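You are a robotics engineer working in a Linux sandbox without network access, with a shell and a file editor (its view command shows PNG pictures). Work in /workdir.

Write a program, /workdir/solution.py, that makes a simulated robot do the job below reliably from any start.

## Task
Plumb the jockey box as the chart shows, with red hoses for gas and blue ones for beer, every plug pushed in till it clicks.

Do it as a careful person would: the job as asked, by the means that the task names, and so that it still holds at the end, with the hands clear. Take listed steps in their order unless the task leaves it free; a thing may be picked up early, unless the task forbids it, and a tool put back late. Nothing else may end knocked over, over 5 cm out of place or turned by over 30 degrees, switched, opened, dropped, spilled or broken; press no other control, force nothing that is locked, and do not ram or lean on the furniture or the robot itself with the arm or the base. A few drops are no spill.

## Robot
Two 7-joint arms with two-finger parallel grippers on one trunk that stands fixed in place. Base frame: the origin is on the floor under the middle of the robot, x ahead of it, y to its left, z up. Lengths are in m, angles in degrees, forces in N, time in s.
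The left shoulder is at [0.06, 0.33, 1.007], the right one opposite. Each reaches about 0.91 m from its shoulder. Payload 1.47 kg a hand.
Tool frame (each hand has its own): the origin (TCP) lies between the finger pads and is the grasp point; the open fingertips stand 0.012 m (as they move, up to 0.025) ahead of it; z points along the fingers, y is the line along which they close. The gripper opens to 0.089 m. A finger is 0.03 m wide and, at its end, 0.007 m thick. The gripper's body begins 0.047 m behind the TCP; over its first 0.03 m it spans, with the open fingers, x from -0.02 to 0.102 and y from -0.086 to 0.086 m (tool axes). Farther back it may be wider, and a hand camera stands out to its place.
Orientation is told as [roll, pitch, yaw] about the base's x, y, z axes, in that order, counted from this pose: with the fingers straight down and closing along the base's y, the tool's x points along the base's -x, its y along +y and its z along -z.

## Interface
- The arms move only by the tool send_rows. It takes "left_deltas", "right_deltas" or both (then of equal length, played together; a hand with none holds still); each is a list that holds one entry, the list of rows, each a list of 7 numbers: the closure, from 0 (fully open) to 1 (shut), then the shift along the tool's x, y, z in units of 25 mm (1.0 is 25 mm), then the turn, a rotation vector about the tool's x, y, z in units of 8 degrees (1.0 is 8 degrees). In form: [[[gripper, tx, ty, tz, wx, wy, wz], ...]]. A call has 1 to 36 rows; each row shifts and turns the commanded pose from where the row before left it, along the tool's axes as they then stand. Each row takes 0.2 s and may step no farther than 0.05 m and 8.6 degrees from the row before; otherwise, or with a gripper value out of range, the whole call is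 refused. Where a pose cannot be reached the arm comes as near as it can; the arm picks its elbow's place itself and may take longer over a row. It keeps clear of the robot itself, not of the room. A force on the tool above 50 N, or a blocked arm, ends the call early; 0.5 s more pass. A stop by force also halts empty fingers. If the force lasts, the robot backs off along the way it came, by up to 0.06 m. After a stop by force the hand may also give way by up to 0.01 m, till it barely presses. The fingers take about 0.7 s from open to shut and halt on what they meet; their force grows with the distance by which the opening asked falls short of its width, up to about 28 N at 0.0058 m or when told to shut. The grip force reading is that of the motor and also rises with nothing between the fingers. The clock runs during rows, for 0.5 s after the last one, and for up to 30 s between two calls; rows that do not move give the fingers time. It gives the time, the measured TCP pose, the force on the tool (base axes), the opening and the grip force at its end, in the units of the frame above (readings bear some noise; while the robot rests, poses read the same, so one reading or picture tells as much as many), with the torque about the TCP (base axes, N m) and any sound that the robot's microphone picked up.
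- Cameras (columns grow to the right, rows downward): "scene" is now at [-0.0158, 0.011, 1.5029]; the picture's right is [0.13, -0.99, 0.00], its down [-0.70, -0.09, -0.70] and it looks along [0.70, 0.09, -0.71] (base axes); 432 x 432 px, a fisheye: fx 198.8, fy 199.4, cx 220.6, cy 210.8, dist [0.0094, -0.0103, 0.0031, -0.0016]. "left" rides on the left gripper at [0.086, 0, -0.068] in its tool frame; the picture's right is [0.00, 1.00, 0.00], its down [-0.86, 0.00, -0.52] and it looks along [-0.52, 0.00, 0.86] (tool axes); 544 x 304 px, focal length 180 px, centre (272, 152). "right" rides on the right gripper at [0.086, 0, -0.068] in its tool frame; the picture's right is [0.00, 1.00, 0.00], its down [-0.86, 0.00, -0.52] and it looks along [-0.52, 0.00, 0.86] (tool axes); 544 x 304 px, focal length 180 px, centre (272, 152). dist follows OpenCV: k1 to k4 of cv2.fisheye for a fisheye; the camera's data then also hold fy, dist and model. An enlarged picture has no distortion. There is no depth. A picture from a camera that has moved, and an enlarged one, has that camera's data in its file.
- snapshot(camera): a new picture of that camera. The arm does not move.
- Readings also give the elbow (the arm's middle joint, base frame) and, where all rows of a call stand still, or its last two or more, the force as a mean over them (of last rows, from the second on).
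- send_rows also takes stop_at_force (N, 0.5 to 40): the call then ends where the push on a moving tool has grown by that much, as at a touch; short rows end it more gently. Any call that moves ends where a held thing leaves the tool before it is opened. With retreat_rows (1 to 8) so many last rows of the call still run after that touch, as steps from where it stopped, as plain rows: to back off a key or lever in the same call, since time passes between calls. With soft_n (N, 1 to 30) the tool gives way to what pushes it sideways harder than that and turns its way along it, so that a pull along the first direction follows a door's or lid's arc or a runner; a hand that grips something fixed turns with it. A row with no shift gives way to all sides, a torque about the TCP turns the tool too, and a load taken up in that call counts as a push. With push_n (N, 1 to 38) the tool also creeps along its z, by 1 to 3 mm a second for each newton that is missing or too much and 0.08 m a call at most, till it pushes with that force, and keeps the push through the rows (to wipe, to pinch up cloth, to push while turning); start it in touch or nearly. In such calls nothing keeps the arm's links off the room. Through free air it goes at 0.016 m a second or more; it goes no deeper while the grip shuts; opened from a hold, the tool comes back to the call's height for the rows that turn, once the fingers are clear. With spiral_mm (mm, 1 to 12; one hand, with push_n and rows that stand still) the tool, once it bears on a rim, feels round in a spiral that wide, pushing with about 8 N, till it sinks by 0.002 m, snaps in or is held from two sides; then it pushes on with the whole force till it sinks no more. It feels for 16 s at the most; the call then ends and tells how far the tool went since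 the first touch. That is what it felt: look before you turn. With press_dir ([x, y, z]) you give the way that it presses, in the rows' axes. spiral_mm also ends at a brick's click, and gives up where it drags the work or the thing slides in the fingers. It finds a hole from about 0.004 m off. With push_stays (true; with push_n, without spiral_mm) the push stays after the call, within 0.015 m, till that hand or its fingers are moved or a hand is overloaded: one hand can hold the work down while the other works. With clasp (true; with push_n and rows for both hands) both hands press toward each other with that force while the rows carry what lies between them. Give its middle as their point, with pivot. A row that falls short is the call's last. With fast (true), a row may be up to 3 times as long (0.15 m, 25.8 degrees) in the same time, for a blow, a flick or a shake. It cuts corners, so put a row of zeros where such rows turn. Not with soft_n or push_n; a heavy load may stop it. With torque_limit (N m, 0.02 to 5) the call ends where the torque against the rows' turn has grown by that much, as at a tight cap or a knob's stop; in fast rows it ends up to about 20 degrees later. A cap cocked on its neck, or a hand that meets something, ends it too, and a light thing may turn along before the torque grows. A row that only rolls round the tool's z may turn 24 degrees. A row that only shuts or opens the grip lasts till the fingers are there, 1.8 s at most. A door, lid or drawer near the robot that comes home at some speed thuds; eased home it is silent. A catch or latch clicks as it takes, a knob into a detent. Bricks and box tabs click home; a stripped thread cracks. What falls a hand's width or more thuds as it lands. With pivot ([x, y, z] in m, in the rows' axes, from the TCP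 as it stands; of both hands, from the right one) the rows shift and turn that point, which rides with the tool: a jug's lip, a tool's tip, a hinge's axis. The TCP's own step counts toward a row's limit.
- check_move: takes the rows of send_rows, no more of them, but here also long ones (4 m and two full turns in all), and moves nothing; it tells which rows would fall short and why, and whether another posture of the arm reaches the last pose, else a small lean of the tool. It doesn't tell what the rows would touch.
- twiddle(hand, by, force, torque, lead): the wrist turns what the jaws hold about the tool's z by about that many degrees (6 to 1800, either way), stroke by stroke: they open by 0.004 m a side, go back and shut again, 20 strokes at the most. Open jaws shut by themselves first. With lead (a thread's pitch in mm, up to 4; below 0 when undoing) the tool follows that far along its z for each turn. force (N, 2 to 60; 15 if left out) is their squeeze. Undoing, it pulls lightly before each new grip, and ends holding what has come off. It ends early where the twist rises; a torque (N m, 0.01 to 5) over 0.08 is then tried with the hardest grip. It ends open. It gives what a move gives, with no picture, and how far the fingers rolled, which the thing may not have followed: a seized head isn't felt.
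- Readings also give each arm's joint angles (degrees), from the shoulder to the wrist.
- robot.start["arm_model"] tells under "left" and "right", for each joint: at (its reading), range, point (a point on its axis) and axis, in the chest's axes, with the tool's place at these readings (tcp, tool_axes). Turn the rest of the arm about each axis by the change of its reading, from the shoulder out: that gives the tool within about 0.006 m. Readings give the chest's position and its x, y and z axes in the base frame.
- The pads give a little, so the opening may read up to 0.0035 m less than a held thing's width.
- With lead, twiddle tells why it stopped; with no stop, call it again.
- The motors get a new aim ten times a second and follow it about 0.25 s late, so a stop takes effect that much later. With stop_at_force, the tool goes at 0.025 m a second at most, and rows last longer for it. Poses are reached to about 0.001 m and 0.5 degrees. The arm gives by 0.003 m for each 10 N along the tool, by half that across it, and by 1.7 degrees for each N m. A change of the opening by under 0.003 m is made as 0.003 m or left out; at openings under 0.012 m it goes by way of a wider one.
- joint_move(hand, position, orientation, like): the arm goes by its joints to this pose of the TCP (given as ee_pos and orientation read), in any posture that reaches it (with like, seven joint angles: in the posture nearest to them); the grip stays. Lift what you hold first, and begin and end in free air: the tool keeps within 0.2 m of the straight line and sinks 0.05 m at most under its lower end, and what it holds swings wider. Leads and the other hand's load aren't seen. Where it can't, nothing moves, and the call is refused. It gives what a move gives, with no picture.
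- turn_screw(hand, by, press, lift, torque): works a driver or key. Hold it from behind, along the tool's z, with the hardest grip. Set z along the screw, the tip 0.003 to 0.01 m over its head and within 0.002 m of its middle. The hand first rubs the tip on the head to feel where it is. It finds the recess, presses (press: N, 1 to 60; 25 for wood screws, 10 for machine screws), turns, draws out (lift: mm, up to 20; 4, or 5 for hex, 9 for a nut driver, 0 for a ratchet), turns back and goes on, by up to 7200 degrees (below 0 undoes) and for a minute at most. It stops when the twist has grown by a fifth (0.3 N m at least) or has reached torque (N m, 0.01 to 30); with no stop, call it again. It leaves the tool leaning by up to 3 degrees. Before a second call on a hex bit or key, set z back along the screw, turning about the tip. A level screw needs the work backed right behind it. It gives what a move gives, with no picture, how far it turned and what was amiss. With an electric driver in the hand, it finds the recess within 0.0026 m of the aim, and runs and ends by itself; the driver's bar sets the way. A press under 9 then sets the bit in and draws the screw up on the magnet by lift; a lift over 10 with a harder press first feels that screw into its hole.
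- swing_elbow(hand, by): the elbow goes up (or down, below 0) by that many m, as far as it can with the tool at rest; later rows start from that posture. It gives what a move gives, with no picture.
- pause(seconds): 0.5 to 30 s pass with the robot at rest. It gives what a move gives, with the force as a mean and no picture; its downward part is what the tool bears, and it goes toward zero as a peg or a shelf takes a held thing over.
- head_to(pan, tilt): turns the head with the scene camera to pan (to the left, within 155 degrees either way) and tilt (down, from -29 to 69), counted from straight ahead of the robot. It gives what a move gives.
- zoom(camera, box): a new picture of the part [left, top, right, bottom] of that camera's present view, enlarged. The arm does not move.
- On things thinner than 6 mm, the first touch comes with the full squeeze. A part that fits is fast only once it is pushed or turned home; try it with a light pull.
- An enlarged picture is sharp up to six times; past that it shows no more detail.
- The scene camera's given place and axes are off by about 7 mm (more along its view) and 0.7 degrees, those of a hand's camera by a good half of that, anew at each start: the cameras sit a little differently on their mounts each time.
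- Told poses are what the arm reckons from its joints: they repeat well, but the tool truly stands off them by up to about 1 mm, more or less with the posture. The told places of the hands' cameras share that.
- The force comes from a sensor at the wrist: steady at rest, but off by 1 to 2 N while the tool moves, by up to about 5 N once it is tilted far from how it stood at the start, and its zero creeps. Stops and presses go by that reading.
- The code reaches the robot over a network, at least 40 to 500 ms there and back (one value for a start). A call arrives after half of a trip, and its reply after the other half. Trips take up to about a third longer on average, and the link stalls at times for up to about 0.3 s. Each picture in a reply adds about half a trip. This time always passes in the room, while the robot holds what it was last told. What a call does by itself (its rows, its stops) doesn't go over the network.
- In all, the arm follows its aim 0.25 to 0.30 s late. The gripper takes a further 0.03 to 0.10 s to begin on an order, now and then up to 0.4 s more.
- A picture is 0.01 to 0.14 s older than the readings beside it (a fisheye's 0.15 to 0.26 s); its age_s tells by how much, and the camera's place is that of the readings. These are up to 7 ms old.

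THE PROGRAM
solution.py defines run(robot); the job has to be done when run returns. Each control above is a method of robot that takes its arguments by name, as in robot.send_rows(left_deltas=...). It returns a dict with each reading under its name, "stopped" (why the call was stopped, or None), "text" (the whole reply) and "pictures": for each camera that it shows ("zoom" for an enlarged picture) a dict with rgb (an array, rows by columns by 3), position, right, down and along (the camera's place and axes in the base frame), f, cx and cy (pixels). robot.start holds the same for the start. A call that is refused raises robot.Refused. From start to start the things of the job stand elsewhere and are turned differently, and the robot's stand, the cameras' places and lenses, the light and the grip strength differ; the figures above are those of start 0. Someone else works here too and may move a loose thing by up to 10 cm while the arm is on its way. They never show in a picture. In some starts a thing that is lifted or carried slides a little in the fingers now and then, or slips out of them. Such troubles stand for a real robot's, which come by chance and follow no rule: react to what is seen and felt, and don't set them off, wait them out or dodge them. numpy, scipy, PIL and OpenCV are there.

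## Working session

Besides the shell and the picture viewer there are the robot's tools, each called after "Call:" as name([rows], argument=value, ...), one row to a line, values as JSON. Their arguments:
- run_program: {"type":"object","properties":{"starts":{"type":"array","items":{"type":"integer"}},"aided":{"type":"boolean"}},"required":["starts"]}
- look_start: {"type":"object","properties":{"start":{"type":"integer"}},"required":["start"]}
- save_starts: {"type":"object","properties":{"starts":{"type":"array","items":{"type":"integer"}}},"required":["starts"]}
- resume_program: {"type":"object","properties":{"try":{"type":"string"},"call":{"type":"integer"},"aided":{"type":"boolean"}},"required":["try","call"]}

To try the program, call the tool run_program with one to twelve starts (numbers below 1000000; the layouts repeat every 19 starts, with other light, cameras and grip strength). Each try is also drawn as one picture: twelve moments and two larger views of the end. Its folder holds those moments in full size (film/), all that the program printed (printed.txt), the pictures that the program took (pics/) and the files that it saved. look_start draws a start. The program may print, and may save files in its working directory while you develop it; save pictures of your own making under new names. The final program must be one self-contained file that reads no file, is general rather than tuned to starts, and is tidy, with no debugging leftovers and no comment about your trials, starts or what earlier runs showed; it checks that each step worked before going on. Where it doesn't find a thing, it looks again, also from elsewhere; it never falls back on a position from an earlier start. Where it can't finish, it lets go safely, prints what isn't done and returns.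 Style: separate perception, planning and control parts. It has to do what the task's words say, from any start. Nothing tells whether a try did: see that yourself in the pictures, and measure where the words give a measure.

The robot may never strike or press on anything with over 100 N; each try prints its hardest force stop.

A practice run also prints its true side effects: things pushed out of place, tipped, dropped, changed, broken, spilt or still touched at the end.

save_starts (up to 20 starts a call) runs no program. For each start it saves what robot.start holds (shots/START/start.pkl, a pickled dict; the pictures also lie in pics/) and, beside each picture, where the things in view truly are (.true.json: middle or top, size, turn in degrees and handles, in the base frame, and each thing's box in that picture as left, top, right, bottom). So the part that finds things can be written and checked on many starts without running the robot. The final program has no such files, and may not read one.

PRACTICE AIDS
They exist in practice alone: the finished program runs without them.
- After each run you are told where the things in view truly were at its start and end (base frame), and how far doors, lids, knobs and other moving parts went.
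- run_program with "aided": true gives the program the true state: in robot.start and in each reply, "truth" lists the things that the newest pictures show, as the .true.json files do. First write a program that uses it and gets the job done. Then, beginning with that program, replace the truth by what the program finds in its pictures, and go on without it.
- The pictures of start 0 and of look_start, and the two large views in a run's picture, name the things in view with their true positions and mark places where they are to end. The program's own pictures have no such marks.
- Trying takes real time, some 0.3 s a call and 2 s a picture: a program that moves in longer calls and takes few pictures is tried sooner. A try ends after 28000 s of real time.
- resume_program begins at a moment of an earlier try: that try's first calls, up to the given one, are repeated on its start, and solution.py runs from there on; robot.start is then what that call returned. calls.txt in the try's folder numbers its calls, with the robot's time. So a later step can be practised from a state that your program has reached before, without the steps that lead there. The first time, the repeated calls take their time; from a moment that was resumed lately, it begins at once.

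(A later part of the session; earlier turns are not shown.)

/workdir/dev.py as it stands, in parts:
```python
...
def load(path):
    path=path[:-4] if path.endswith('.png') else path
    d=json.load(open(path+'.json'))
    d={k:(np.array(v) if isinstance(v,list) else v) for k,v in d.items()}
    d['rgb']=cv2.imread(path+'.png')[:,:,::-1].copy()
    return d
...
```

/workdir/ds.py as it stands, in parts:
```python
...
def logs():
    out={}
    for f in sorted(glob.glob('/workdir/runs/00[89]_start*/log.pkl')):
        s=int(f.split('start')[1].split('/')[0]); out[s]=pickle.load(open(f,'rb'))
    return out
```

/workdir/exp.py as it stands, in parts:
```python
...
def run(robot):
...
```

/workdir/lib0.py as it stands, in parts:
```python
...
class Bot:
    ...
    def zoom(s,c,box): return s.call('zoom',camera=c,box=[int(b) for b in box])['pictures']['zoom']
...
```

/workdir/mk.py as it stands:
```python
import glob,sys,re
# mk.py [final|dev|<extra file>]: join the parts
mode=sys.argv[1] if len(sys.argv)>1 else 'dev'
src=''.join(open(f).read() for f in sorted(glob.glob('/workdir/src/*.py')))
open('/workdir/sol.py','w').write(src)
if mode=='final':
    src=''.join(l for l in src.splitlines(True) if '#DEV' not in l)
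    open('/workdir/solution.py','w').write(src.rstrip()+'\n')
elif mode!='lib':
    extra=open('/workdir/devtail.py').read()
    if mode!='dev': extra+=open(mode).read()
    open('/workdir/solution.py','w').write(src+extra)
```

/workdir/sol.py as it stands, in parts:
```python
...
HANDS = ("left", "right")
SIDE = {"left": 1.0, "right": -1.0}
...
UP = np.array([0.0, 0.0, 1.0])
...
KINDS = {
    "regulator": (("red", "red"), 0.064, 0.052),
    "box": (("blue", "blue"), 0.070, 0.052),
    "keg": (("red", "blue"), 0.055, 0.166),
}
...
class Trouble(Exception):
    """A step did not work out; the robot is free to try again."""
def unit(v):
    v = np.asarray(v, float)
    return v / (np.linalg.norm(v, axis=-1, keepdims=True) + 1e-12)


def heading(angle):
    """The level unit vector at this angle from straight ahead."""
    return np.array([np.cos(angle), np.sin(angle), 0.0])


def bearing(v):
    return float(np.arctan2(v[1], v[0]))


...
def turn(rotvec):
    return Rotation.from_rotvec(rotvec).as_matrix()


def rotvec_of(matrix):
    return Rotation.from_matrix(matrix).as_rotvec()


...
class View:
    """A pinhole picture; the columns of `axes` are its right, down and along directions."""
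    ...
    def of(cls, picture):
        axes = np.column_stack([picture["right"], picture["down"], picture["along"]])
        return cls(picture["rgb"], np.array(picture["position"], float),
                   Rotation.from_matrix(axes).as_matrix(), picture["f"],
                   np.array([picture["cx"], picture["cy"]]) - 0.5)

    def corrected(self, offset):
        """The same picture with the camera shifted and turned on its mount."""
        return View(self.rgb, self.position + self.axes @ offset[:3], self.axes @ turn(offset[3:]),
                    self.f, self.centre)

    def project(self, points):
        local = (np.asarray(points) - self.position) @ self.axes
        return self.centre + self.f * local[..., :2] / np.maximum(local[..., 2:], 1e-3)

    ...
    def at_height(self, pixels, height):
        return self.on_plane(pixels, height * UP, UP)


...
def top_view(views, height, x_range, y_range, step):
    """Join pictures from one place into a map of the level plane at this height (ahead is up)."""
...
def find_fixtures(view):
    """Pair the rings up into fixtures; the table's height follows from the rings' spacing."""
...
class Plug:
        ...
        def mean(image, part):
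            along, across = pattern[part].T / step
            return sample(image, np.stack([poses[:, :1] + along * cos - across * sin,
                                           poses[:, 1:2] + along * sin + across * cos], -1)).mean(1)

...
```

```bash
cd /workdir; cat dev.py ds.py viz.py t2.py mont.py; ls v | head -80; python -c "
import pickle
s=pickle.load(open('shots/0/start.pkl','rb'))
print(s.keys())
import pprint
pprint.pprint(s['arm_model']['left'])
print({k:v for k,v in s['pictures']['scene'].items() if k!='rgb'})
"
```

```text
import numpy as np, cv2, json, glob, os, pickle
def load(path):
    path=path[:-4] if path.endswith('.png') else path
    d=json.load(open(path+'.json'))
    d={k:(np.array(v) if isinstance(v,list) else v) for k,v in d.items()}
    d['rgb']=cv2.imread(path+'.png')[:,:,::-1].copy()
    return d
def ray(p,u,v):
    d=p['along']+p['right']*(u-p['cx'])/p['f']+p['down']*(v-p['cy'])/p['f']
    return d/np.linalg.norm(d)
def onz(p,u,v,z):
    d=ray(p,u,v); return p['position']+d*(z-p['position'][2])/d[2]
def proj(p,X):
    d=np.asarray(X)-p['position']; z=d@p['along']
    return np.stack([p['cx']+p['f']*(d@p['right'])/z,p['cy']+p['f']*(d@p['down'])/z],-1)
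def tri(obs):
    A=np.zeros((3,3));b=np.zeros(3)
    for p,u,v in obs:
        d=ray(p,u,v);M=np.eye(3)-np.outer(d,d);A+=M;b+=M@p['position']
    return np.linalg.solve(A,b)
import pickle,glob,numpy as np,cv2
def logs():
    out={}
    for f in sorted(glob.glob('/workdir/runs/00[89]_start*/log.pkl')):
        s=int(f.split('start')[1].split('/')[0]); out[s]=pickle.load(open(f,'rb'))
    return out
import cv2,numpy as np
def draw_survey(top,sv,scale=0.55,text=''):
    a=top.rgb[:,:,::-1].copy()
    cols=[(0,255,255),(255,0,255),(0,255,0),(255,255,255)]
    for h,c in zip(sv.hoses,cols):
        cv2.polylines(a,[np.round(top.project(h.path)).astype(np.int32)],False,c,2)
    for p in sv.plugs:
        u=np.round(top.project([p.at(-0.03),p.at(0.03)])).astype(int); cv2.arrowedLine(a,tuple(u[0]),tuple(u[1]),(0,0,0),2)
    a=a[200:,100:-100]
    a=cv2.resize(a,None,fx=scale,fy=scale,interpolation=cv2.INTER_AREA)
    cv2.putText(a,text,(5,20),0,0.6,(0,255,255),2)
    return a
def sheet(ims,cols,out):
    ims=list(ims)
    while len(ims)%cols: ims.append(ims[0]*0)
    cv2.imwrite(out,np.vstack([np.hstack(ims[i:i+cols]) for i in range(0,len(ims),cols)]))
from ds import *; from sol import *; import time; from viz import *
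L=logs(); ims=[]
for s,l in L.items():
    t0=time.time()
    views=[View.of(t) for t in l['tiles']]
    top=top_view(views,0.7485,(0.1,1.0),(-0.8,0.85),0.001)
    fx,h=find_fixtures(top)
    for f in fx:
        f.points=top.at_height(top.project(f.points),0.74+KINDS[f.kind][2]); f.drinks=('a','b')
    col,poly=find_table(top,0.74,fx)
    sv=survey_table(top,0.74,col,[Socket(f,i) for f in fx for i in (0,1)])
    print(s,s%19,[round(arc_lengths(h.path)[-1],3) for h in sv.hoses],{k:round(v,1) for k,v in sv.certainty.items()},len(sv.plugs),f'{time.time()-t0:.1f}s')
    if s%19 in (1,3,5,8,10,12,14,18): ims.append(draw_survey(top,sv,0.5,str(s%19)))
sheet(ims,2,'v/a.png')
import sys,cv2,numpy as np,glob,os
# usage: mont.py out cols scale files...
out=sys.argv[1];cols=int(sys.argv[2]);sc=float(sys.argv[3]);ims=[]
for f in sys.argv[4:]:
    a=cv2.imread(f)
    if a.shape[:2]!=(304,544):
        k=min(304/a.shape[0],544/a.shape[1]);a=cv2.resize(a,None,fx=k,fy=k,interpolation=cv2.INTER_AREA)
        b=np.zeros((304,544,3),np.uint8);b[:a.shape[0],:a.shape[1]]=a[:304,:544];a=b
    a=cv2.resize(a,None,fx=sc,fy=sc,interpolation=cv2.INTER_AREA if sc<1 else cv2.INTER_CUBIC)
    cv2.putText(a,os.path.basename(f)[:-4],(3,14),0,0.5,(0,255,255),1);ims.append(a)
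while len(ims)%cols: ims.append(np.zeros_like(ims[0]))
cv2.imwrite(out,np.vstack([np.hstack(ims[i:i+cols]) for i in range(0,len(ims),cols)]))
a.png
b.png
m0.png
m1.png
m2.png
dict_keys(['stopped', 'text', 'time_s', 'left_ee_pos', 'left_orientation', 'left_ft_force', 'left_torque', 'left_width', 'left_gripper_force', 'left_joint angles', 'left_elbow', 'right_ee_pos', 'right_orientation', 'right_ft_force', 'right_torque', 'right_width', 'right_gripper_force', 'right_joint angles', 'right_elbow', 'chest position', 'chest axes', 'head pan, tilt', 'pictures', 'arm_model'])
{'at': [59.1, -28.3, -21.05, 111.2, -9.84, 95.41, -140.58],
 'axis': [[0.0, 0.0, -1.0],
          [0.8581, 0.5135, 0.0],
          [0.2435, -0.4068, -0.8805],
          [0.6384, 0.7506, -0.1703],
          [-0.7688, 0.6325, -0.0941],
          [0.6353, 0.7722, -0.0001],
          [0.0002, 0.0, 1.0]],
 'point': [[0.06, 0.33, 0.0],
           [0.06, 0.33, 0.0],
           [-0.0113, 0.4492, 0.258],
           [0.027, 0.4219, 0.2812],
           [0.2932, 0.22, 0.3894],
           [0.2932, 0.22, 0.3894],
           [0.3519, 0.1718, 0.2924]],
 'range': [[-175.0, 175.0],
           [-116.0, 118.0],
           [-175.0, 175.0],
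           [-3.0, 181.0],
           [-175.0, 175.0],
           [-95.0, 178.0],
           [-175.0, 175.0]],
 'slides': [False, False, False, False, False, False, False],
 'tcp': [0.3518, 0.1718, 0.1426],
 'tool_axes': [[-1.0, 0.0004, 0.0002],
               [0.0004, 1.0, 0.0],
               [-0.0002, 0.0, -1.0]]}
{'position': array([-0.0158,  0.011 ,  1.5029]), 'right': array([ 0.1272, -0.9919,  0.    ]), 'down': array([-0.7042, -0.0903, -0.7042]), 'along': array([ 0.6985,  0.0896, -0.71  ]), 'f': 198.8, 'cx': 220.6, 'cy': 210.8, 'fy': 199.4, 'dist': array([ 0.0094, -0.0103,  0.0031, -0.0016]), 'model': 'fisheye', 'age_s': 0.244}
```

View /workdir/start0/pics/000_scene.png

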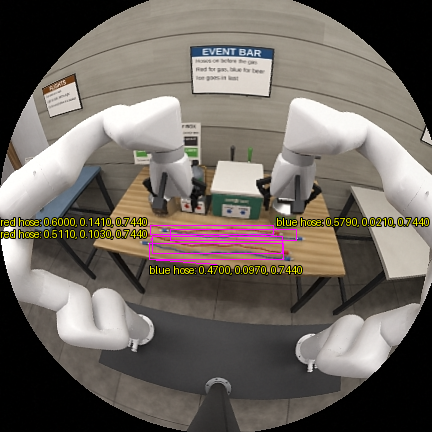

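```bash
cd /workdir; python mk.py lib; python t2.py
```

```text
22 3 [np.float64(0.672), np.float64(0.671), np.float64(0.671), np.float64(0.671)] {'red': np.float64(21.7), 'blue': np.float64(37.6)} 8 1.2s
23 4 [np.float64(0.66), np.float64(0.665), np.float64(0.662), np.float64(0.658)] {'red': np.float64(251.6), 'blue': np.float64(257.4)} 8 1.2s
24 5 [np.float64(0.64), np.float64(0.0), np.float64(0.639), np.float64(0.64)] {'red': np.float64(11.0), 'blue': np.float64(240.2)} 8 1.1s
25 6 [np.float64(0.652), np.float64(0.652), np.float64(0.65), np.float64(0.652)] {'red': np.float64(255.5), 'blue': np.float64(149.1)} 8 1.2s
26 7 [np.float64(0.653), np.float64(0.653), np.float64(0.656), np.float64(0.655)] {'red': np.float64(257.3), 'blue': np.float64(150.0)} 8 1.1s
27 8 [np.float64(0.659), np.float64(0.661), np.float64(0.66), np.float64(0.66)] {'red': np.float64(46.7), 'blue': np.float64(255.3)} 8 1.2s
28 9 [np.float64(0.643), np.float64(0.645), np.float64(0.646), np.float64(0.649)] {'red': np.float64(250.0), 'blue': np.float64(253.0)} 8 1.1s
29 10 [np.float64(0.652), np.float64(0.651), np.float64(0.657), np.float64(0.663)] {'red': np.float64(15.3), 'blue': np.float64(44.7)} 8 1.2s
30 11 [np.float64(0.648), np.float64(0.651), np.float64(0.651), np.float64(0.649)] {'red': np.float64(12.5), 'blue': np.float64(29.7)} 8 1.0s
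31 12 [np.float64(0.639), np.float64(0.641), np.float64(0.64), np.float64(0.641)] {'red': np.float64(234.8), 'blue': np.float64(249.8)} 8 1.1s
32 13 [np.float64(0.646), np.float64(0.648), np.float64(0.65), np.float64(0.649)] {'red': np.float64(147.2), 'blue': np.float64(253.1)} 8 1.1s
33 14 [np.float64(0.662), np.float64(0.662), np.float64(0.663), np.float64(0.662)] {'red': np.float64(258.7), 'blue': np.float64(243.3)} 8 1.1s
34 15 [np.float64(0.644), np.float64(0.642), np.float64(0.646), np.float64(0.647)] {'red': np.float64(249.6), 'blue': np.float64(26.4)} 8 1.1s
35 16 [np.float64(0.641), np.float64(0.642), np.float64(0.644), np.float64(0.644)] {'red': np.float64(248.0), 'blue': np.float64(45.4)} 8 1.2s
36 17 [np.float64(0.658), np.float64(0.659), np.float64(0.657), np.float64(0.659)] {'red': np.float64(52.5), 'blue': np.float64(257.6)} 8 1.1s
37 18 [np.float64(0.66), np.float64(0.659), np.float64(0.659), np.float64(0.66)] {'red': np.float64(48.0), 'blue': np.float64(256.7)} 8 1.2s
38 0 [np.float64(0.661), np.float64(0.663), np.float64(0.66), np.float64(0.664)] {'red': np.float64(260.2), 'blue': np.float64(258.9)} 8 1.1s
39 1 [np.float64(0.646), np.float64(0.647), np.float64(0.649), np.float64(0.647)] {'red': np.float64(25.1), 'blue': np.float64(250.2)} 8 1.2s
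40 2 [np.float64(0.649), np.float64(0.648), np.float64(0.648), np.float64(0.649)] {'red': np.float64(252.3), 'blue': np.float64(248.8)} 8 1.2s
```

View /workdir/v/a.png

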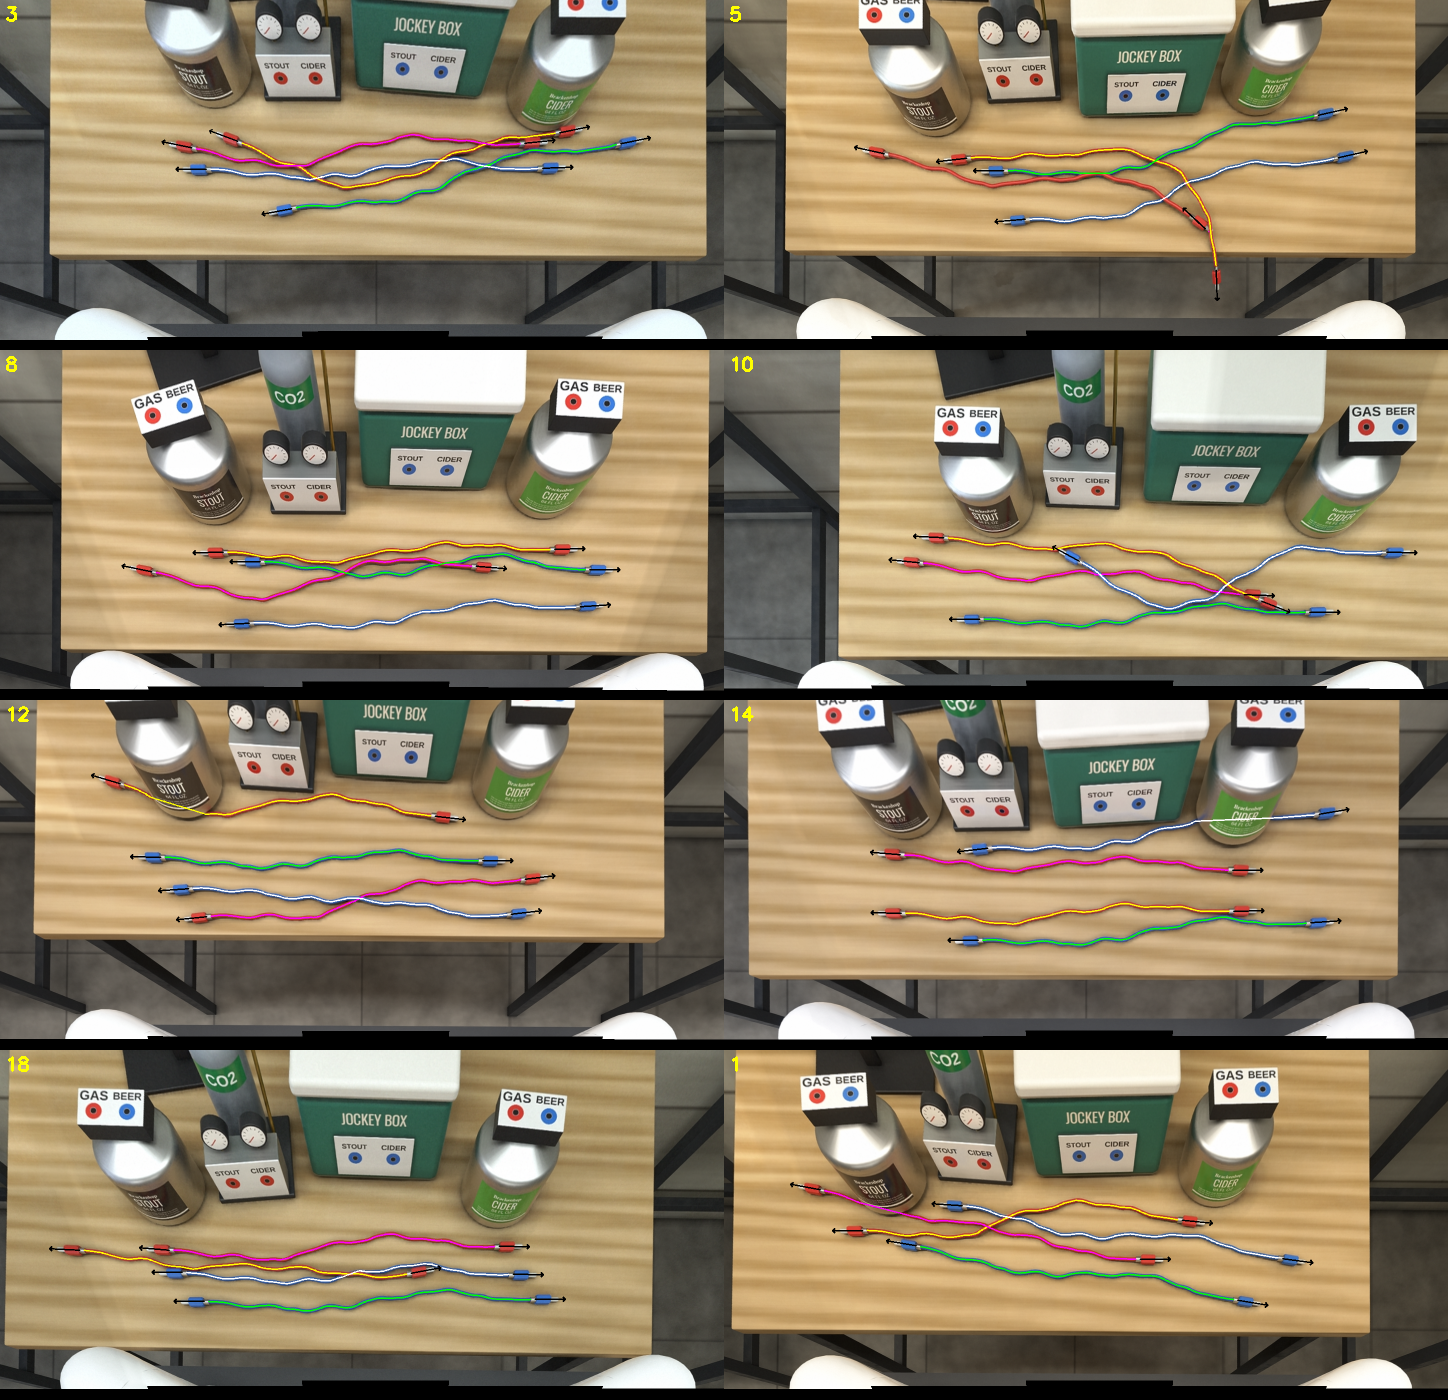

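```bash
cd /workdir; ls runs/005_start4/pics runs/006_start4/pics runs/004_start4/pics| grep -v json | tr '\n' ' '; python mont.py v/m0.png 2 1.2 $(ls runs/005_start4/pics/*zoom*.png runs/004_start4/pics/*zoom*.png | head -6)
```

```text
runs/004_start4/pics: 000_left.png 000_right.png 000_scene.png 003_left.png 004_zoom.png 007_left.png 008_zoom.png 011_left.png 012_zoom.png 015_left.png 017_zoom.png 019_left.png 020_zoom.png 026_right.png  runs/005_start4/pics: 000_left.png 000_right.png 000_scene.png 005_zoom.png 011_zoom.png 013_left.png 014_zoom.png 017_left.png 018_zoom.png 019_zoom.png 036_zoom.png 040_left.png 042_left.png  runs/006_start4/pics: 045_zoom.png 053_zoom.png 057_left.png 058_zoom.png 
```

View /workdir/v/m0.png

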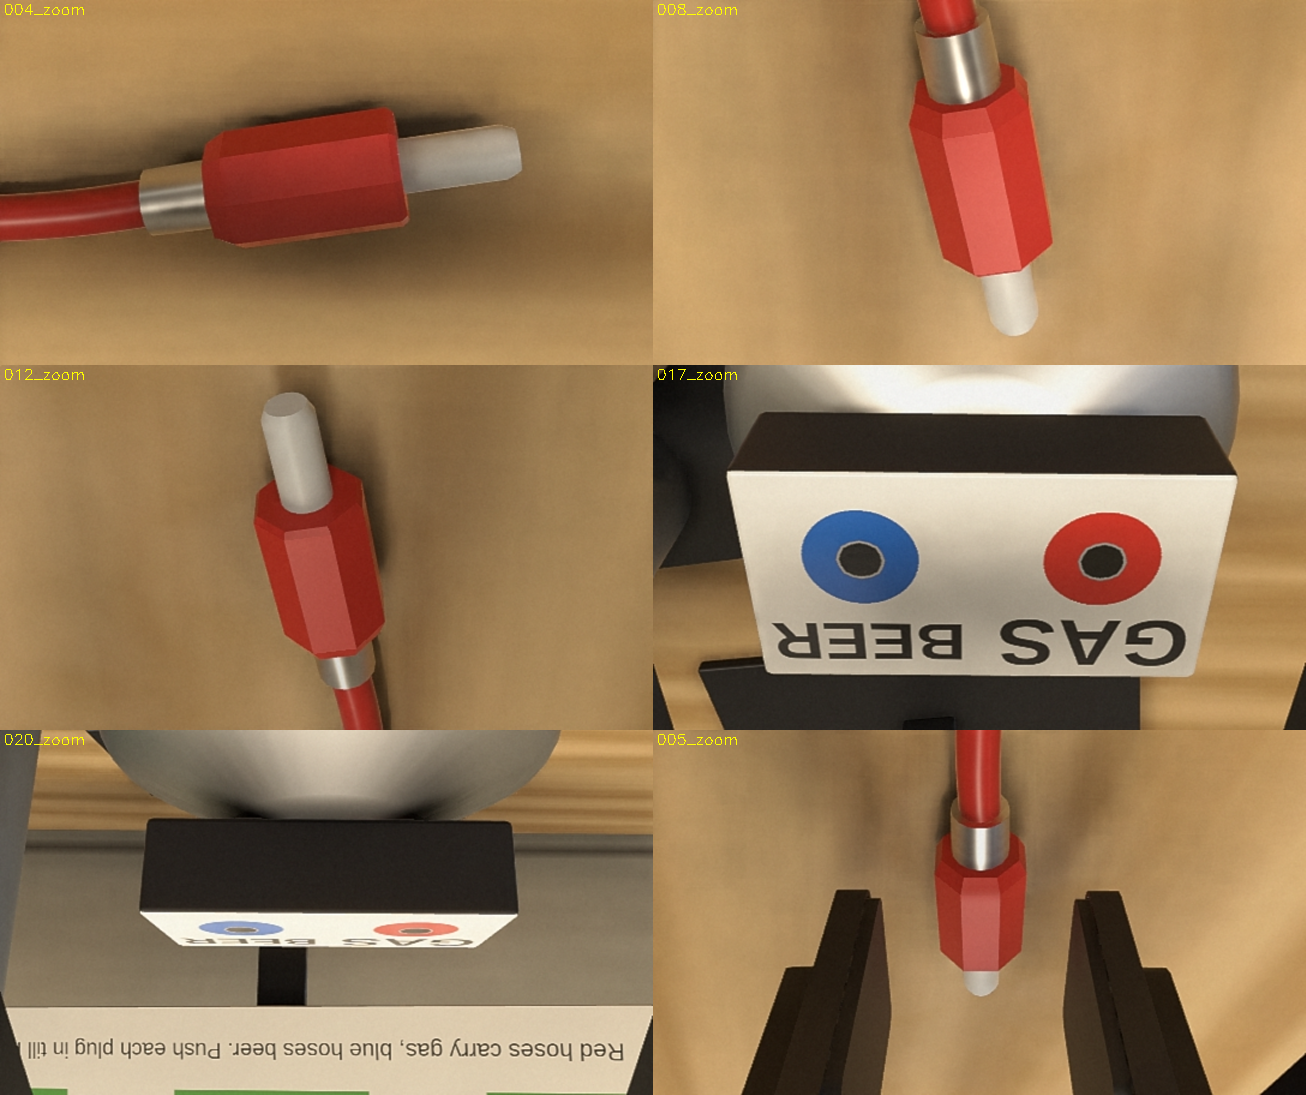

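```bash
cd /workdir; python mont.py v/m0.png 2 1.2 runs/005_start4/pics/{014_zoom,018_zoom,019_zoom,036_zoom}.png runs/006_start4/pics/{045_zoom,058_zoom}.png
```

```text
(no output)
```

View /workdir/v/m0.png

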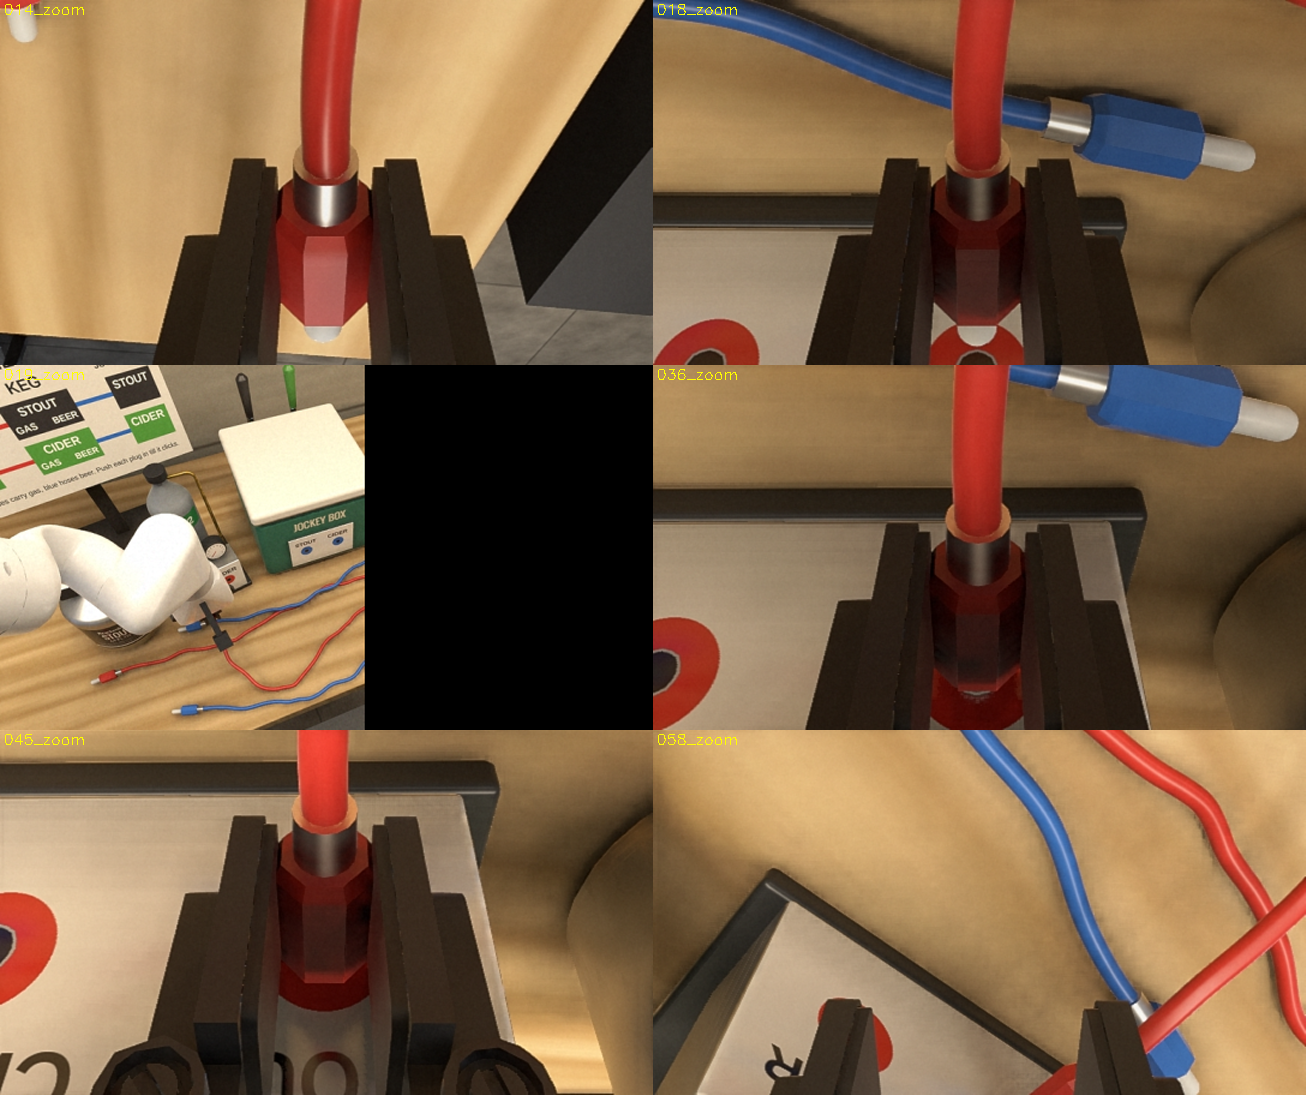

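```bash
cd /workdir; cat > src/4_model.py <<'EOF'

# ======================================================================================
# Planning
# ======================================================================================
# A pose is (x, y, z, yaw, pitch, roll) of the plug that a hand holds or is about to hold:
# the point between the fingertips, and the heading, dip and spin of the plug's axis. The
# tool leans back from the plug by LEAN, which keeps the gripper off a socket's panel.

LEAN = np.radians(12)
HOLD_POINT = np.array([0.0, 0.0, 0.0213])
HOLD_DISTANCE = -0.019
FINGERS_DOWN = np.diag([-1.0, 1.0, -1.0])


def pose_at(point, yaw, pitch=0.0, roll=0.0):
    return np.r_[point, yaw, pitch, roll]


def moved(pose, shift):
    return pose + np.r_[shift, 0, 0, 0]


def plug_axes(pose):
    return Rotation.from_euler("xyz", np.asarray(pose)[..., [5, 4, 3]]).as_matrix()


def tool_of(pose):
    """The TCP and the tool's axes for a pose, or for many."""
    axes = plug_axes(pose) @ turn([0, -LEAN, 0]) @ FINGERS_DOWN
    return np.asarray(pose)[..., :3] - axes @ HOLD_POINT, axes


def between(start, stop, step=0.035, twist=0.125):
    """Poses in even steps after `start`, up to `stop`."""
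    change = stop - start
    angle = np.abs(change[3:]).sum() if np.count_nonzero(change[3:]) < 2 else 1.1 * np.linalg.norm(change[3:])
    count = max(1, int(np.ceil(max(np.linalg.norm(change[:3]) / step, angle / twist))))
    return start + change * np.arange(1, count + 1)[:, None] / count


def through(start, waypoints, **steps):
    return np.vstack([between(a, b, **steps) for a, b in zip([start] + list(waypoints), waypoints)])


class Arm:
    """The kinematics of one arm."""

    def __init__(self, start, hand):
        model, chest = start["arm_model"][hand], np.array(start["chest position"])
        self.zero, self.limits = np.radians(model["at"]), np.radians(model["range"])
        self.axes, self.points = unit(model["axis"]), np.array(model["point"]) + chest
        self.tcp = np.array(model["tcp"]) + chest
        self.tool = Rotation.from_euler("xyz", start[f"{hand}_orientation"], degrees=True).as_matrix() @ FINGERS_DOWN

    def forward(self, joints):
        """The TCP, the tool's axes and the Jacobian at these joint angles."""
        spin, shift, axes, points = np.eye(3), np.zeros(3), [], []
        for axis, point, step in zip(self.axes, self.points, turn(self.axes * (joints - self.zero)[:, None])):
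            axes.append(spin @ axis)
            points.append(spin @ point + shift)
            spin = spin @ step
            shift = points[-1] - spin @ point
        tcp = spin @ self.tcp + shift
        return tcp, spin @ self.tool, np.vstack([np.cross(axes, tcp - points).T, 0.3 * np.transpose(axes)])

    def solve(self, pose, joints):
        """Joint angles near the given ones that reach a pose with the elbow up, or None."""
        goal, goal_axes = tool_of(pose)
        low, high = (self.limits + [0.06, -0.06]).T
        for attempt in range(25):
            tcp, axes, jacobian = self.forward(joints)
            error = np.r_[goal - tcp, 0.3 * rotvec_of(goal_axes @ axes.T)]
            if np.linalg.norm(error) < 0.001 and attempt:
                return joints
            inverse = jacobian.T @ np.linalg.inv(jacobian @ jacobian.T + 2e-4 * np.eye(6))
            wish = np.clip(joints, low + 0.4, high - 0.4) - joints - [0, 0, 0.2 * joints[2], 0, 0, 0, 0]
            step = inverse @ error + (attempt < 2) * 0.3 * (np.eye(7) - inverse @ jacobian) @ wish
            joints = np.clip(joints + step * min(1, 0.3 / np.abs(step).max()), low, high)
        return None

    def follow(self, poses, joints):
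        """The joint angles after passing through these poses, or None if one is out of reach."""
        for pose in poses:
            joints = self.solve(pose, joints)
            if joints is None:
                break
        return joints
EOF
cat > src/6_control.py <<'EOF'

# ======================================================================================
# Control
# ======================================================================================

FULL_OPENING = 0.0888
PARK_POSTURE = (40, -65, -30, 130, -30, 110, -115)


def park_pose(hand):
    """Where a hand waits, out of the head camera's way."""
    return pose_at([0.20, 0.55 * SIDE[hand], 1.13], SIDE[hand] * np.pi / 4, LEAN)


class Hand:
    """One arm with its gripper and its camera."""

    def __init__(self, robot, name):
        self.robot, self.name = robot, name
        self.arm = Arm(robot.start, name)
        self.reply, self.closure = robot.start, 0.0
        self.pose = park_pose(name)
        self.mount = np.zeros(6)

    def read(self, what):
        return np.array(self.reply[f"{self.name}_{what}"], float)

    @property
    def tool(self):
        return self.read("ee_pos"), Rotation.from_euler("xyz", self.read("orientation"), degrees=True).as_matrix() @ FINGERS_DOWN

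    @property
    def point(self):
        """The measured place of the point between the fingertips."""
        tcp, axes = self.tool
        return tcp + axes @ HOLD_POINT

    @property
    def joints(self):
        return np.radians(self.read("joint angles"))

    def rows(self, poses):
        (tcp, axes), rows = self.tool, []
        for next_tcp, next_axes in zip(*tool_of(poses)):
            shift, twist = (next_tcp - tcp) @ axes / 0.025, np.degrees(rotvec_of(axes.T @ next_axes)) / 8
            rows.append([self.closure, *shift.tolist(), *twist.tolist()])
            tcp, axes = next_tcp, next_axes
        return rows

    def send(self, rows, **options):
        self.reply = self.robot.send_rows(**{f"{self.name}_deltas": [rows]}, **options)
        trace(self, options)  #DEV
        return self.reply

    def stand(self, count=1, **options):
        return self.send([[self.closure] + [0.0] * 6] * count, **options)

    def move(self, *waypoints, step=0.035, **options):
        """Go through these poses; True if nothing stopped the hand on its way."""
        poses = through(np.r_[self.point, self.pose[3:]], waypoints, step=step)
        for first in range(0, len(poses), 36):
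            part = poses[first:first + 36]
            self.send(self.rows(part), **options)
            tcp, axes = self.tool
            tcps, all_axes = tool_of(part)
            away = np.linalg.norm(tcps - tcp, axis=1) + 0.1 * np.linalg.norm(all_axes - axes, axis=(1, 2))
            self.pose = part[away.argmin()]
            if self.reply["stopped"] or away[-1] > 0.02:
                return False
        self.pose = poses[-1]
        return True

    def go(self, *waypoints, **options):
        if not self.move(*waypoints, **options):
            raise Trouble(f"the {self.name} hand was stopped on its way: {self.reply['stopped']}")

    def jaws(self, opening):
        self.closure = float(np.clip(1 - opening / FULL_OPENING, 0, 1))
        self.stand()

    def settle_in_park(self):
        """Go by the joints to the waiting posture."""
        self.pose = park_pose(self.name)
        tcp, axes = tool_of(self.pose)
        angles = Rotation.from_matrix(axes @ FINGERS_DOWN).as_euler("xyz", degrees=True)
        self.reply = self.robot.joint_move(hand=self.name, position=tcp.tolist(), orientation=angles.tolist(),
                                           like=list(PARK_POSTURE))

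    def raw_view(self, points=None, margin=0.03):
        """A picture from the hand's camera, enlarged round these points if any are given."""
        if points is None:
            return View.of(self.robot.snapshot(camera=self.name)["pictures"][self.name])
        tcp, axes = self.tool
        camera = View(None, tcp + axes @ CAMERA_PLACE, axes @ CAMERA_AXES, 180.0, np.array([272.0, 152.0]))
        pixels = camera.project(points)
        spare = margin * camera.f / np.linalg.norm(np.mean(points, 0) - camera.position)
        half = np.clip(np.max((np.ptp(pixels, axis=0) / 2 + spare) / camera.centre), 1 / 6, 1) * camera.centre
        middle = np.clip((pixels.min(0) + pixels.max(0)) / 2, half, 2 * camera.centre - half)
        box = np.round(np.r_[middle - half, middle + half]).astype(int).tolist()
        return View.of(self.robot.zoom(camera=self.name, box=box)["pictures"]["zoom"])

    def view(self, points=None, margin=0.03):
        return self.raw_view(points, margin).corrected(self.mount)


CAMERA_PLACE = np.array([0.086, 0.0, -0.068])
CAMERA_AXES = np.array([[0.0, 1.0, 0.0], [-0.855, 0.0, -0.519], [-0.519, 0.0, 0.855]]).T


class Head:
    """The scene camera, which looks the table over in enlarged tiles."""
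    TILES = [(x, y) for y in (-0.31, 0.13) for x in (-0.88, -0.44, 0, 0.44, 0.88)]

    def __init__(self, robot):
        self.robot, self.lens = robot, robot.start["pictures"]["scene"]
        self.mount = np.zeros(6)
        robot.head_to(pan=0, tilt=57)
        robot.pause(seconds=0.5)

    def pixel(self, x, y):
        """Where the fisheye shows the direction (x, y, 1) of the camera's frame."""
        lens, slope = self.lens, np.hypot(x, y) + 1e-9
        angle = np.arctan(slope)
        angle *= 1 + sum(k * angle ** (2 * i + 2) for i, k in enumerate(lens["dist"]))
        return lens["cx"] + lens["f"] * angle * x / slope, lens["cy"] + lens["fy"] * angle * y / slope

    def tile(self, x, y, half=0.23):
        box = [self.pixel(x - half, y)[0], self.pixel(x, y - half)[1],
               self.pixel(x + half, y)[0], self.pixel(x, y + half)[1]]
        return View.of(self.robot.zoom(camera="scene", box=[round(edge) for edge in box])["pictures"]["zoom"])

    def raw_views(self):
        return [self.tile(x, y) for x, y in self.TILES]
EOF
cat > devtail.py <<'EOF'


# ---------------- dev only
import pickle as _pk, time as _t
_LOG=open('log.txt','w') if __name__!='sol' else None
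def note(*a):
    s=' '.join(str(x) for x in a)
    if _LOG: _LOG.write(s+'\n'); _LOG.flush()
def trace(h,options):
    r=h.reply
    extra=[l for l in r['text'].split('\n') if not l.startswith(('left_','right_','chest','head pan','time_s')) and 'joints allow' not in l and l.strip()]
    n=h.name
    note(f"   t{r['time_s']} {n[0]} {h.point.round(4).tolist()} {r[n+'_orientation']} F{r[n+'_ft_force']} w{r[n+'_width']} q{np.round(r[n+'_joint angles']).astype(int).tolist()}",options or '',extra or '')
def keep(name,obj):
    if _LOG: _pk.dump(obj,open(name+'.pkl','wb'))
def plain(v): return dict(rgb=v.rgb,position=v.position,axes=v.axes,f=v.f,centre=v.centre)
EOF
python - <<'EOF'
from ds import *
import subprocess; subprocess.run(['python','mk.py','lib'])
from sol import *
L=logs()
for s,l in L.items():
    views=[View.of(t) for t in l['tiles']]
    top=top_view(views,0.7485,(0.1,1.0),(-0.8,0.85),0.001)
    fx,h=find_fixtures(top)
    for f in fx: f.points=top.at_height(top.project(f.points),0.74+KINDS[f.kind][2])
    fx.sort(key=lambda f:-f.middle[1])
    print(s%19,' '.join(f"{f.kind[:3]}({f.middle[0]:.2f},{f.middle[1]:.2f},{np.degrees(bearing(f.back)):.0f})" for f in fx))
EOF
```

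```text
3 keg(0.67,0.33,-9) reg(0.60,0.15,-0) box(0.62,-0.09,-5) keg(0.62,-0.34,-0)
4 keg(0.52,0.24,-0) reg(0.49,0.05,9) box(0.50,-0.19,-1) keg(0.57,-0.42,-5)
5 keg(0.60,0.33,0) reg(0.60,0.15,3) box(0.57,-0.08,1) keg(0.64,-0.31,7)
6 keg(0.65,0.31,-2) reg(0.59,0.14,-0) box(0.61,-0.11,-1) keg(0.64,-0.34,-2)
7 keg(0.67,0.39,-4) reg(0.64,0.21,-7) box(0.64,-0.04,2) keg(0.67,-0.26,-1)
8 keg(0.53,0.33,18) reg(0.48,0.13,-0) box(0.53,-0.10,-1) keg(0.54,-0.34,-4)
9 keg(0.52,0.28,6) reg(0.50,0.10,3) box(0.47,-0.13,-3) keg(0.51,-0.37,-2)
10 keg(0.50,0.21,-2) reg(0.49,0.03,-2) box(0.49,-0.21,-2) keg(0.50,-0.45,1)
11 keg(0.53,0.34,15) reg(0.50,0.15,-1) box(0.50,-0.08,-4) keg(0.52,-0.33,6)
12 keg(0.64,0.38,3) reg(0.62,0.20,-4) box(0.65,-0.03,-3) keg(0.63,-0.27,-2)
13 keg(0.51,0.22,0) reg(0.49,0.04,7) box(0.51,-0.18,-3) keg(0.51,-0.43,0)
14 keg(0.60,0.39,5) reg(0.54,0.22,1) box(0.55,-0.04,3) keg(0.60,-0.27,-1)
15 keg(0.57,0.22,-0) reg(0.52,0.06,-0) box(0.52,-0.18,1) keg(0.58,-0.41,5)
16 keg(0.65,0.37,0) reg(0.62,0.19,5) box(0.63,-0.05,2) keg(0.66,-0.28,17)
17 keg(0.59,0.38,-3) reg(0.56,0.21,-10) box(0.56,-0.04,-2) keg(0.56,-0.28,-1)
18 keg(0.53,0.42,-2) reg(0.50,0.24,4) box(0.55,0.00,-2) keg(0.52,-0.25,-6)
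0 keg(0.74,0.41,-5) reg(0.73,0.24,-4) box(0.72,0.00,0) keg(0.75,-0.25,2)
1 keg(0.55,0.42,4) reg(0.54,0.25,-4) box(0.55,0.00,1) keg(0.56,-0.23,1)
2 keg(0.63,0.27,-1) reg(0.61,0.08,7) box(0.58,-0.13,-2) keg(0.63,-0.37,4)
```

```bash
cd /workdir; cat > e1.py <<'EOF'
def run(robot):
    hands={n:Hand(robot,n) for n in HANDS}
    for h in hands.values(): h.settle_in_park()
    head=Head(robot)
    tiles=head.raw_views()
    top=top_view(tiles,0.7485,(0.1,1.0),(-0.8,0.85),0.001)
    fx,table=find_fixtures(top)
    fx.sort(key=lambda f:-f.middle[1])
    note(table,[(f.kind,f.points.round(3).tolist()) for f in fx])
    shots=[]
    for n,h in hands.items():
        s=SIDE[n]; F=fx[1] if n=='left' else fx[2]; K=fx[0] if n=='left' else fx[3]
        y0=bearing(F.back); R=np.radians
        def front(yaw,d,up,pitch=0): return pose_at(F.middle-d*heading(y0+s*R(yaw))+up*UP,y0+s*R(yaw),R(pitch))
        poses=[(F,front(0,.14,.06)),(F,front(0,.14,.13,-45)),(F,front(50,.17,.09)),(F,front(-30,.17,.09)),
               (K,pose_at(K.middle+0.12*UP-0.03*heading(0),0,R(35))),
               (K,pose_at(K.middle+0.12*UP-0.03*heading(s*R(80)),s*R(80),R(35))),
               (K,pose_at(K.middle+0.09*UP,s*R(135),R(90)))]
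        gate=pose_at([0.3,0.3*s,1.08],0,0)
        h.go(gate)
        for i,(f,p) in enumerate(poses):
            way=[p] if i!=4 else [pose_at([h.pose[0],h.pose[1],1.05],0,0),p]
            q=h.arm.follow(through(h.pose,way),h.joints)
            note(n,i,None if q is None else np.degrees(q).round())
            if q is None: continue
            if not h.move(*way): note('short'); continue
            h.stand(2)
            shots.append((n,i,fx.index(f),plain(h.raw_view(f.points,0.03))))
        h.go(moved(h.pose,0.08*UP),park_pose(n))
        h.settle_in_park()
    keep('cal',dict(tiles=[plain(t) for t in tiles],shots=shots,fx=[(f.kind,f.points) for f in fx]))
    L,Rr=hands['left'],hands['right']
    L.go(pose_at([0.33,0.12,1.05],np.pi/2,LEAN))
    Rr.go(pose_at([0.33,-0.16,1.15],np.radians(70),np.radians(-45)))
    out=[]
    for w in (0.0888,0.032,0.017):
        L.jaws(w); out.append((w,L.tool,plain(Rr.raw_view())))
    keep('grip',out)
EOF
python mk.py e1.py
```

```text
(no output)
```

Call:
run_program(starts=[41,42,38])

```text
start 41: the program crashed; ended at 67 s after 44 calls; force stops 0; side effects: none; picture: runs/010_start41/film.png
truly, at the start (base frame, m): blue hose middle [0.45, -0.151, 0.746]; blue hose plug middle [0.383, 0.187, 0.748], turned -166.0 degrees; blue hose plug middle [0.518, -0.488, 0.748], turned 10.0 degrees; red hose middle [0.48, -0.036, 0.749]; red hose plug middle [0.523, 0.29, 0.749], turned -113.0 degrees; red hose plug middle [0.54, -0.37, 0.748], turned -149.0 degrees; blue hose middle [0.466, 0.008, 0.744]; blue hose plug middle [0.463, 0.354, 0.748], turned -173.0 degrees; blue hose plug middle [0.467, -0.337, 0.748], turned -172.0 degrees; red hose middle [0.505, 0.041, 0.744]; red hose plug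 middle [0.508, 0.381, 0.748], turned 167.0 degrees; red hose plug middle [0.516, -0.301, 0.749], turned 6.0 degrees; small cider keg middle [0.615, -0.325, 0.823], turned -90.0 degrees
truly, at the end (base frame, m): blue hose middle [0.45, -0.151, 0.746]; blue hose plug middle [0.383, 0.187, 0.748], turned -166.0 degrees; blue hose plug middle [0.518, -0.488, 0.748], turned 10.0 degrees; red hose middle [0.48, -0.036, 0.749]; red hose plug middle [0.523, 0.29, 0.749], turned -113.0 degrees; red hose plug middle [0.54, -0.37, 0.748], turned -149.0 degrees; blue hose middle [0.466, 0.008, 0.744]; blue hose plug middle [0.463, 0.354, 0.748], turned -173.0 degrees; blue hose plug middle [0.467, -0.337, 0.748], turned -172.0 degrees; red hose middle [0.505, 0.041, 0.744]; red hose plug middle [0.508, 0.381, 0.748], turned 167.0 degrees; red hose plug middle [0.516, -0.301, 0.749], turned 6.0 degrees; small cider keg middle [0.615, -0.325, 0.823], turned -90.0 degrees; jockey box middle [0.781, -0.091, 0.874], turned -95.0 degrees
Traceback (most recent call last):
  File "solution.py", line 901, in run
    shots.append((n,i,fx.index(f),plain(h.raw_view(f.points,0.03))))
                      ~~~~~~~~^^^
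  File "<string>", line 13, in __eq__
ValueError: The truth value of an array with more than one element is ambiguous. Use a.any() or a.all()

start 42: the program crashed; ended at 61 s after 47 calls; force stops 0; side effects: none; picture: runs/010_start42/film.png
truly, at the start (base frame, m): blue hose middle [0.254, -0.181, 0.744]; blue hose plug middle [0.276, 0.153, 0.748], turned 142.0 degrees; blue hose plug middle [0.275, -0.52, 0.748], turned -3.0 degrees; red hose middle [0.327, -0.075, 0.746]; red hose plug middle [0.309, 0.261, 0.748], turned 169.0 degrees; red hose plug middle [0.208, -0.375, 0.749], turned -132.0 degrees; blue hose middle [0.439, -0.229, 0.747]; blue hose plug middle [0.442, 0.11, 0.748], turned 180.0 degrees; blue hose plug middle [0.424, -0.565, 0.748], turned -17.0 degrees; red hose middle [0.405, -0.064, 0.744]; red hose plug middle [0.399, 0.281, 0.748], turned -175.0 degrees; red hose plug middle [0.415, -0.409, 0.748], turned -165.0 degrees; twin gas regulator middle [0.566, 0.055, 0.873], turned -81.0 degrees; small stout keg middle [0.515, 0.23, 0.823], turned -90.0 degrees; jockey box middle [0.664, -0.197, 0.874], turned -91.0 degrees; plumbing chart middle [0.76, 0.203, 0.943], turned -83.0 degrees
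truly, at the end (base frame, m): blue hose middle [0.254, -0.181, 0.744]; blue hose plug middle [0.276, 0.153, 0.748], turned 142.0 degrees; blue hose plug middle [0.275, -0.52, 0.748], turned -3.0 degrees; red hose middle [0.327, -0.075, 0.746]; red hose plug middle [0.309, 0.261, 0.748], turned 169.0 degrees; red hose plug middle [0.208, -0.375, 0.749], turned -132.0 degrees; blue hose middle [0.439, -0.229, 0.747]; blue hose plug middle [0.442, 0.11, 0.748], turned 180.0 degrees; blue hose plug middle [0.424, -0.565, 0.748], turned -17.0 degrees; red hose middle [0.405, -0.064, 0.744]; red hose plug middle [0.399, 0.281, 0.748], turned -175.0 degrees; red hose plug middle [0.415, -0.409, 0.748], turned -165.0 degrees; small cider keg middle [0.56, -0.426, 0.823], turned -95.0 degrees; jockey box middle [0.664, -0.197, 0.874], turned -91.0 degrees
Traceback (most recent call last):
  File "solution.py", line 901, in run
    shots.append((n,i,fx.index(f),plain(h.raw_view(f.points,0.03))))
                      ~~~~~~~~^^^
  File "<string>", line 13, in __eq__
ValueError: The truth value of an array with more than one element is ambiguous. Use a.any() or a.all()

start 38: the program crashed; ended at 57 s after 35 calls; force stops 0; side effects: none; picture: runs/010_start38/film.png
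truly, at the start (base frame, m): blue hose middle [0.47, 0.097, 0.744]; blue hose plug middle [0.468, 0.443, 0.748], turned 178.0 degrees; blue hose plug middle [0.469, -0.248, 0.748], turned 176.0 degrees; red hose middle [0.511, 0.102, 0.744]; red hose plug middle [0.518, 0.448, 0.748], turned 176.0 degrees; red hose plug middle [0.505, -0.243, 0.748], turned 177.0 degrees; blue hose middle [0.579, 0.021, 0.744]; blue hose plug middle [0.562, 0.366, 0.748], turned 176.0 degrees; blue hose plug middle [0.595, -0.324, 0.748], turned 127.0 degrees; red hose middle [0.6, 0.141, 0.744]; red hose plug middle [0.581, 0.486, 0.748], turned 166.0 degrees; red hose plug middle [0.617, -0.204, 0.748], turned 129.0 degrees
truly, at the end (base frame, m): blue hose middle [0.47, 0.097, 0.744]; blue hose plug middle [0.468, 0.443, 0.748], turned 178.0 degrees; blue hose plug middle [0.469, -0.248, 0.748], turned 176.0 degrees; red hose middle [0.511, 0.102, 0.744]; red hose plug middle [0.518, 0.448, 0.748], turned 176.0 degrees; red hose plug middle [0.505, -0.243, 0.748], turned 177.0 degrees; blue hose middle [0.579, 0.021, 0.744]; blue hose plug middle [0.562, 0.366, 0.748], turned 176.0 degrees; blue hose plug middle [0.595, -0.324, 0.748], turned 127.0 degrees; red hose middle [0.6, 0.141, 0.744]; red hose plug middle [0.581, 0.486, 0.748], turned 166.0 degrees; red hose plug middle [0.617, -0.204, 0.748], turned 129.0 degrees; small cider keg middle [0.721, -0.234, 0.823], turned -88.0 degrees; jockey box middle [0.862, 0.015, 0.874], turned -90.0 degrees
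Traceback (most recent call last):
  File "solution.py", line 901, in run
    shots.append((n,i,fx.index(f),plain(h.raw_view(f.points,0.03))))
                      ~~~~~~~~^^^
  File "<string>", line 13, in __eq__
ValueError: The truth value of an array with more than one element is ambiguous. Use a.any() or a.all()
```

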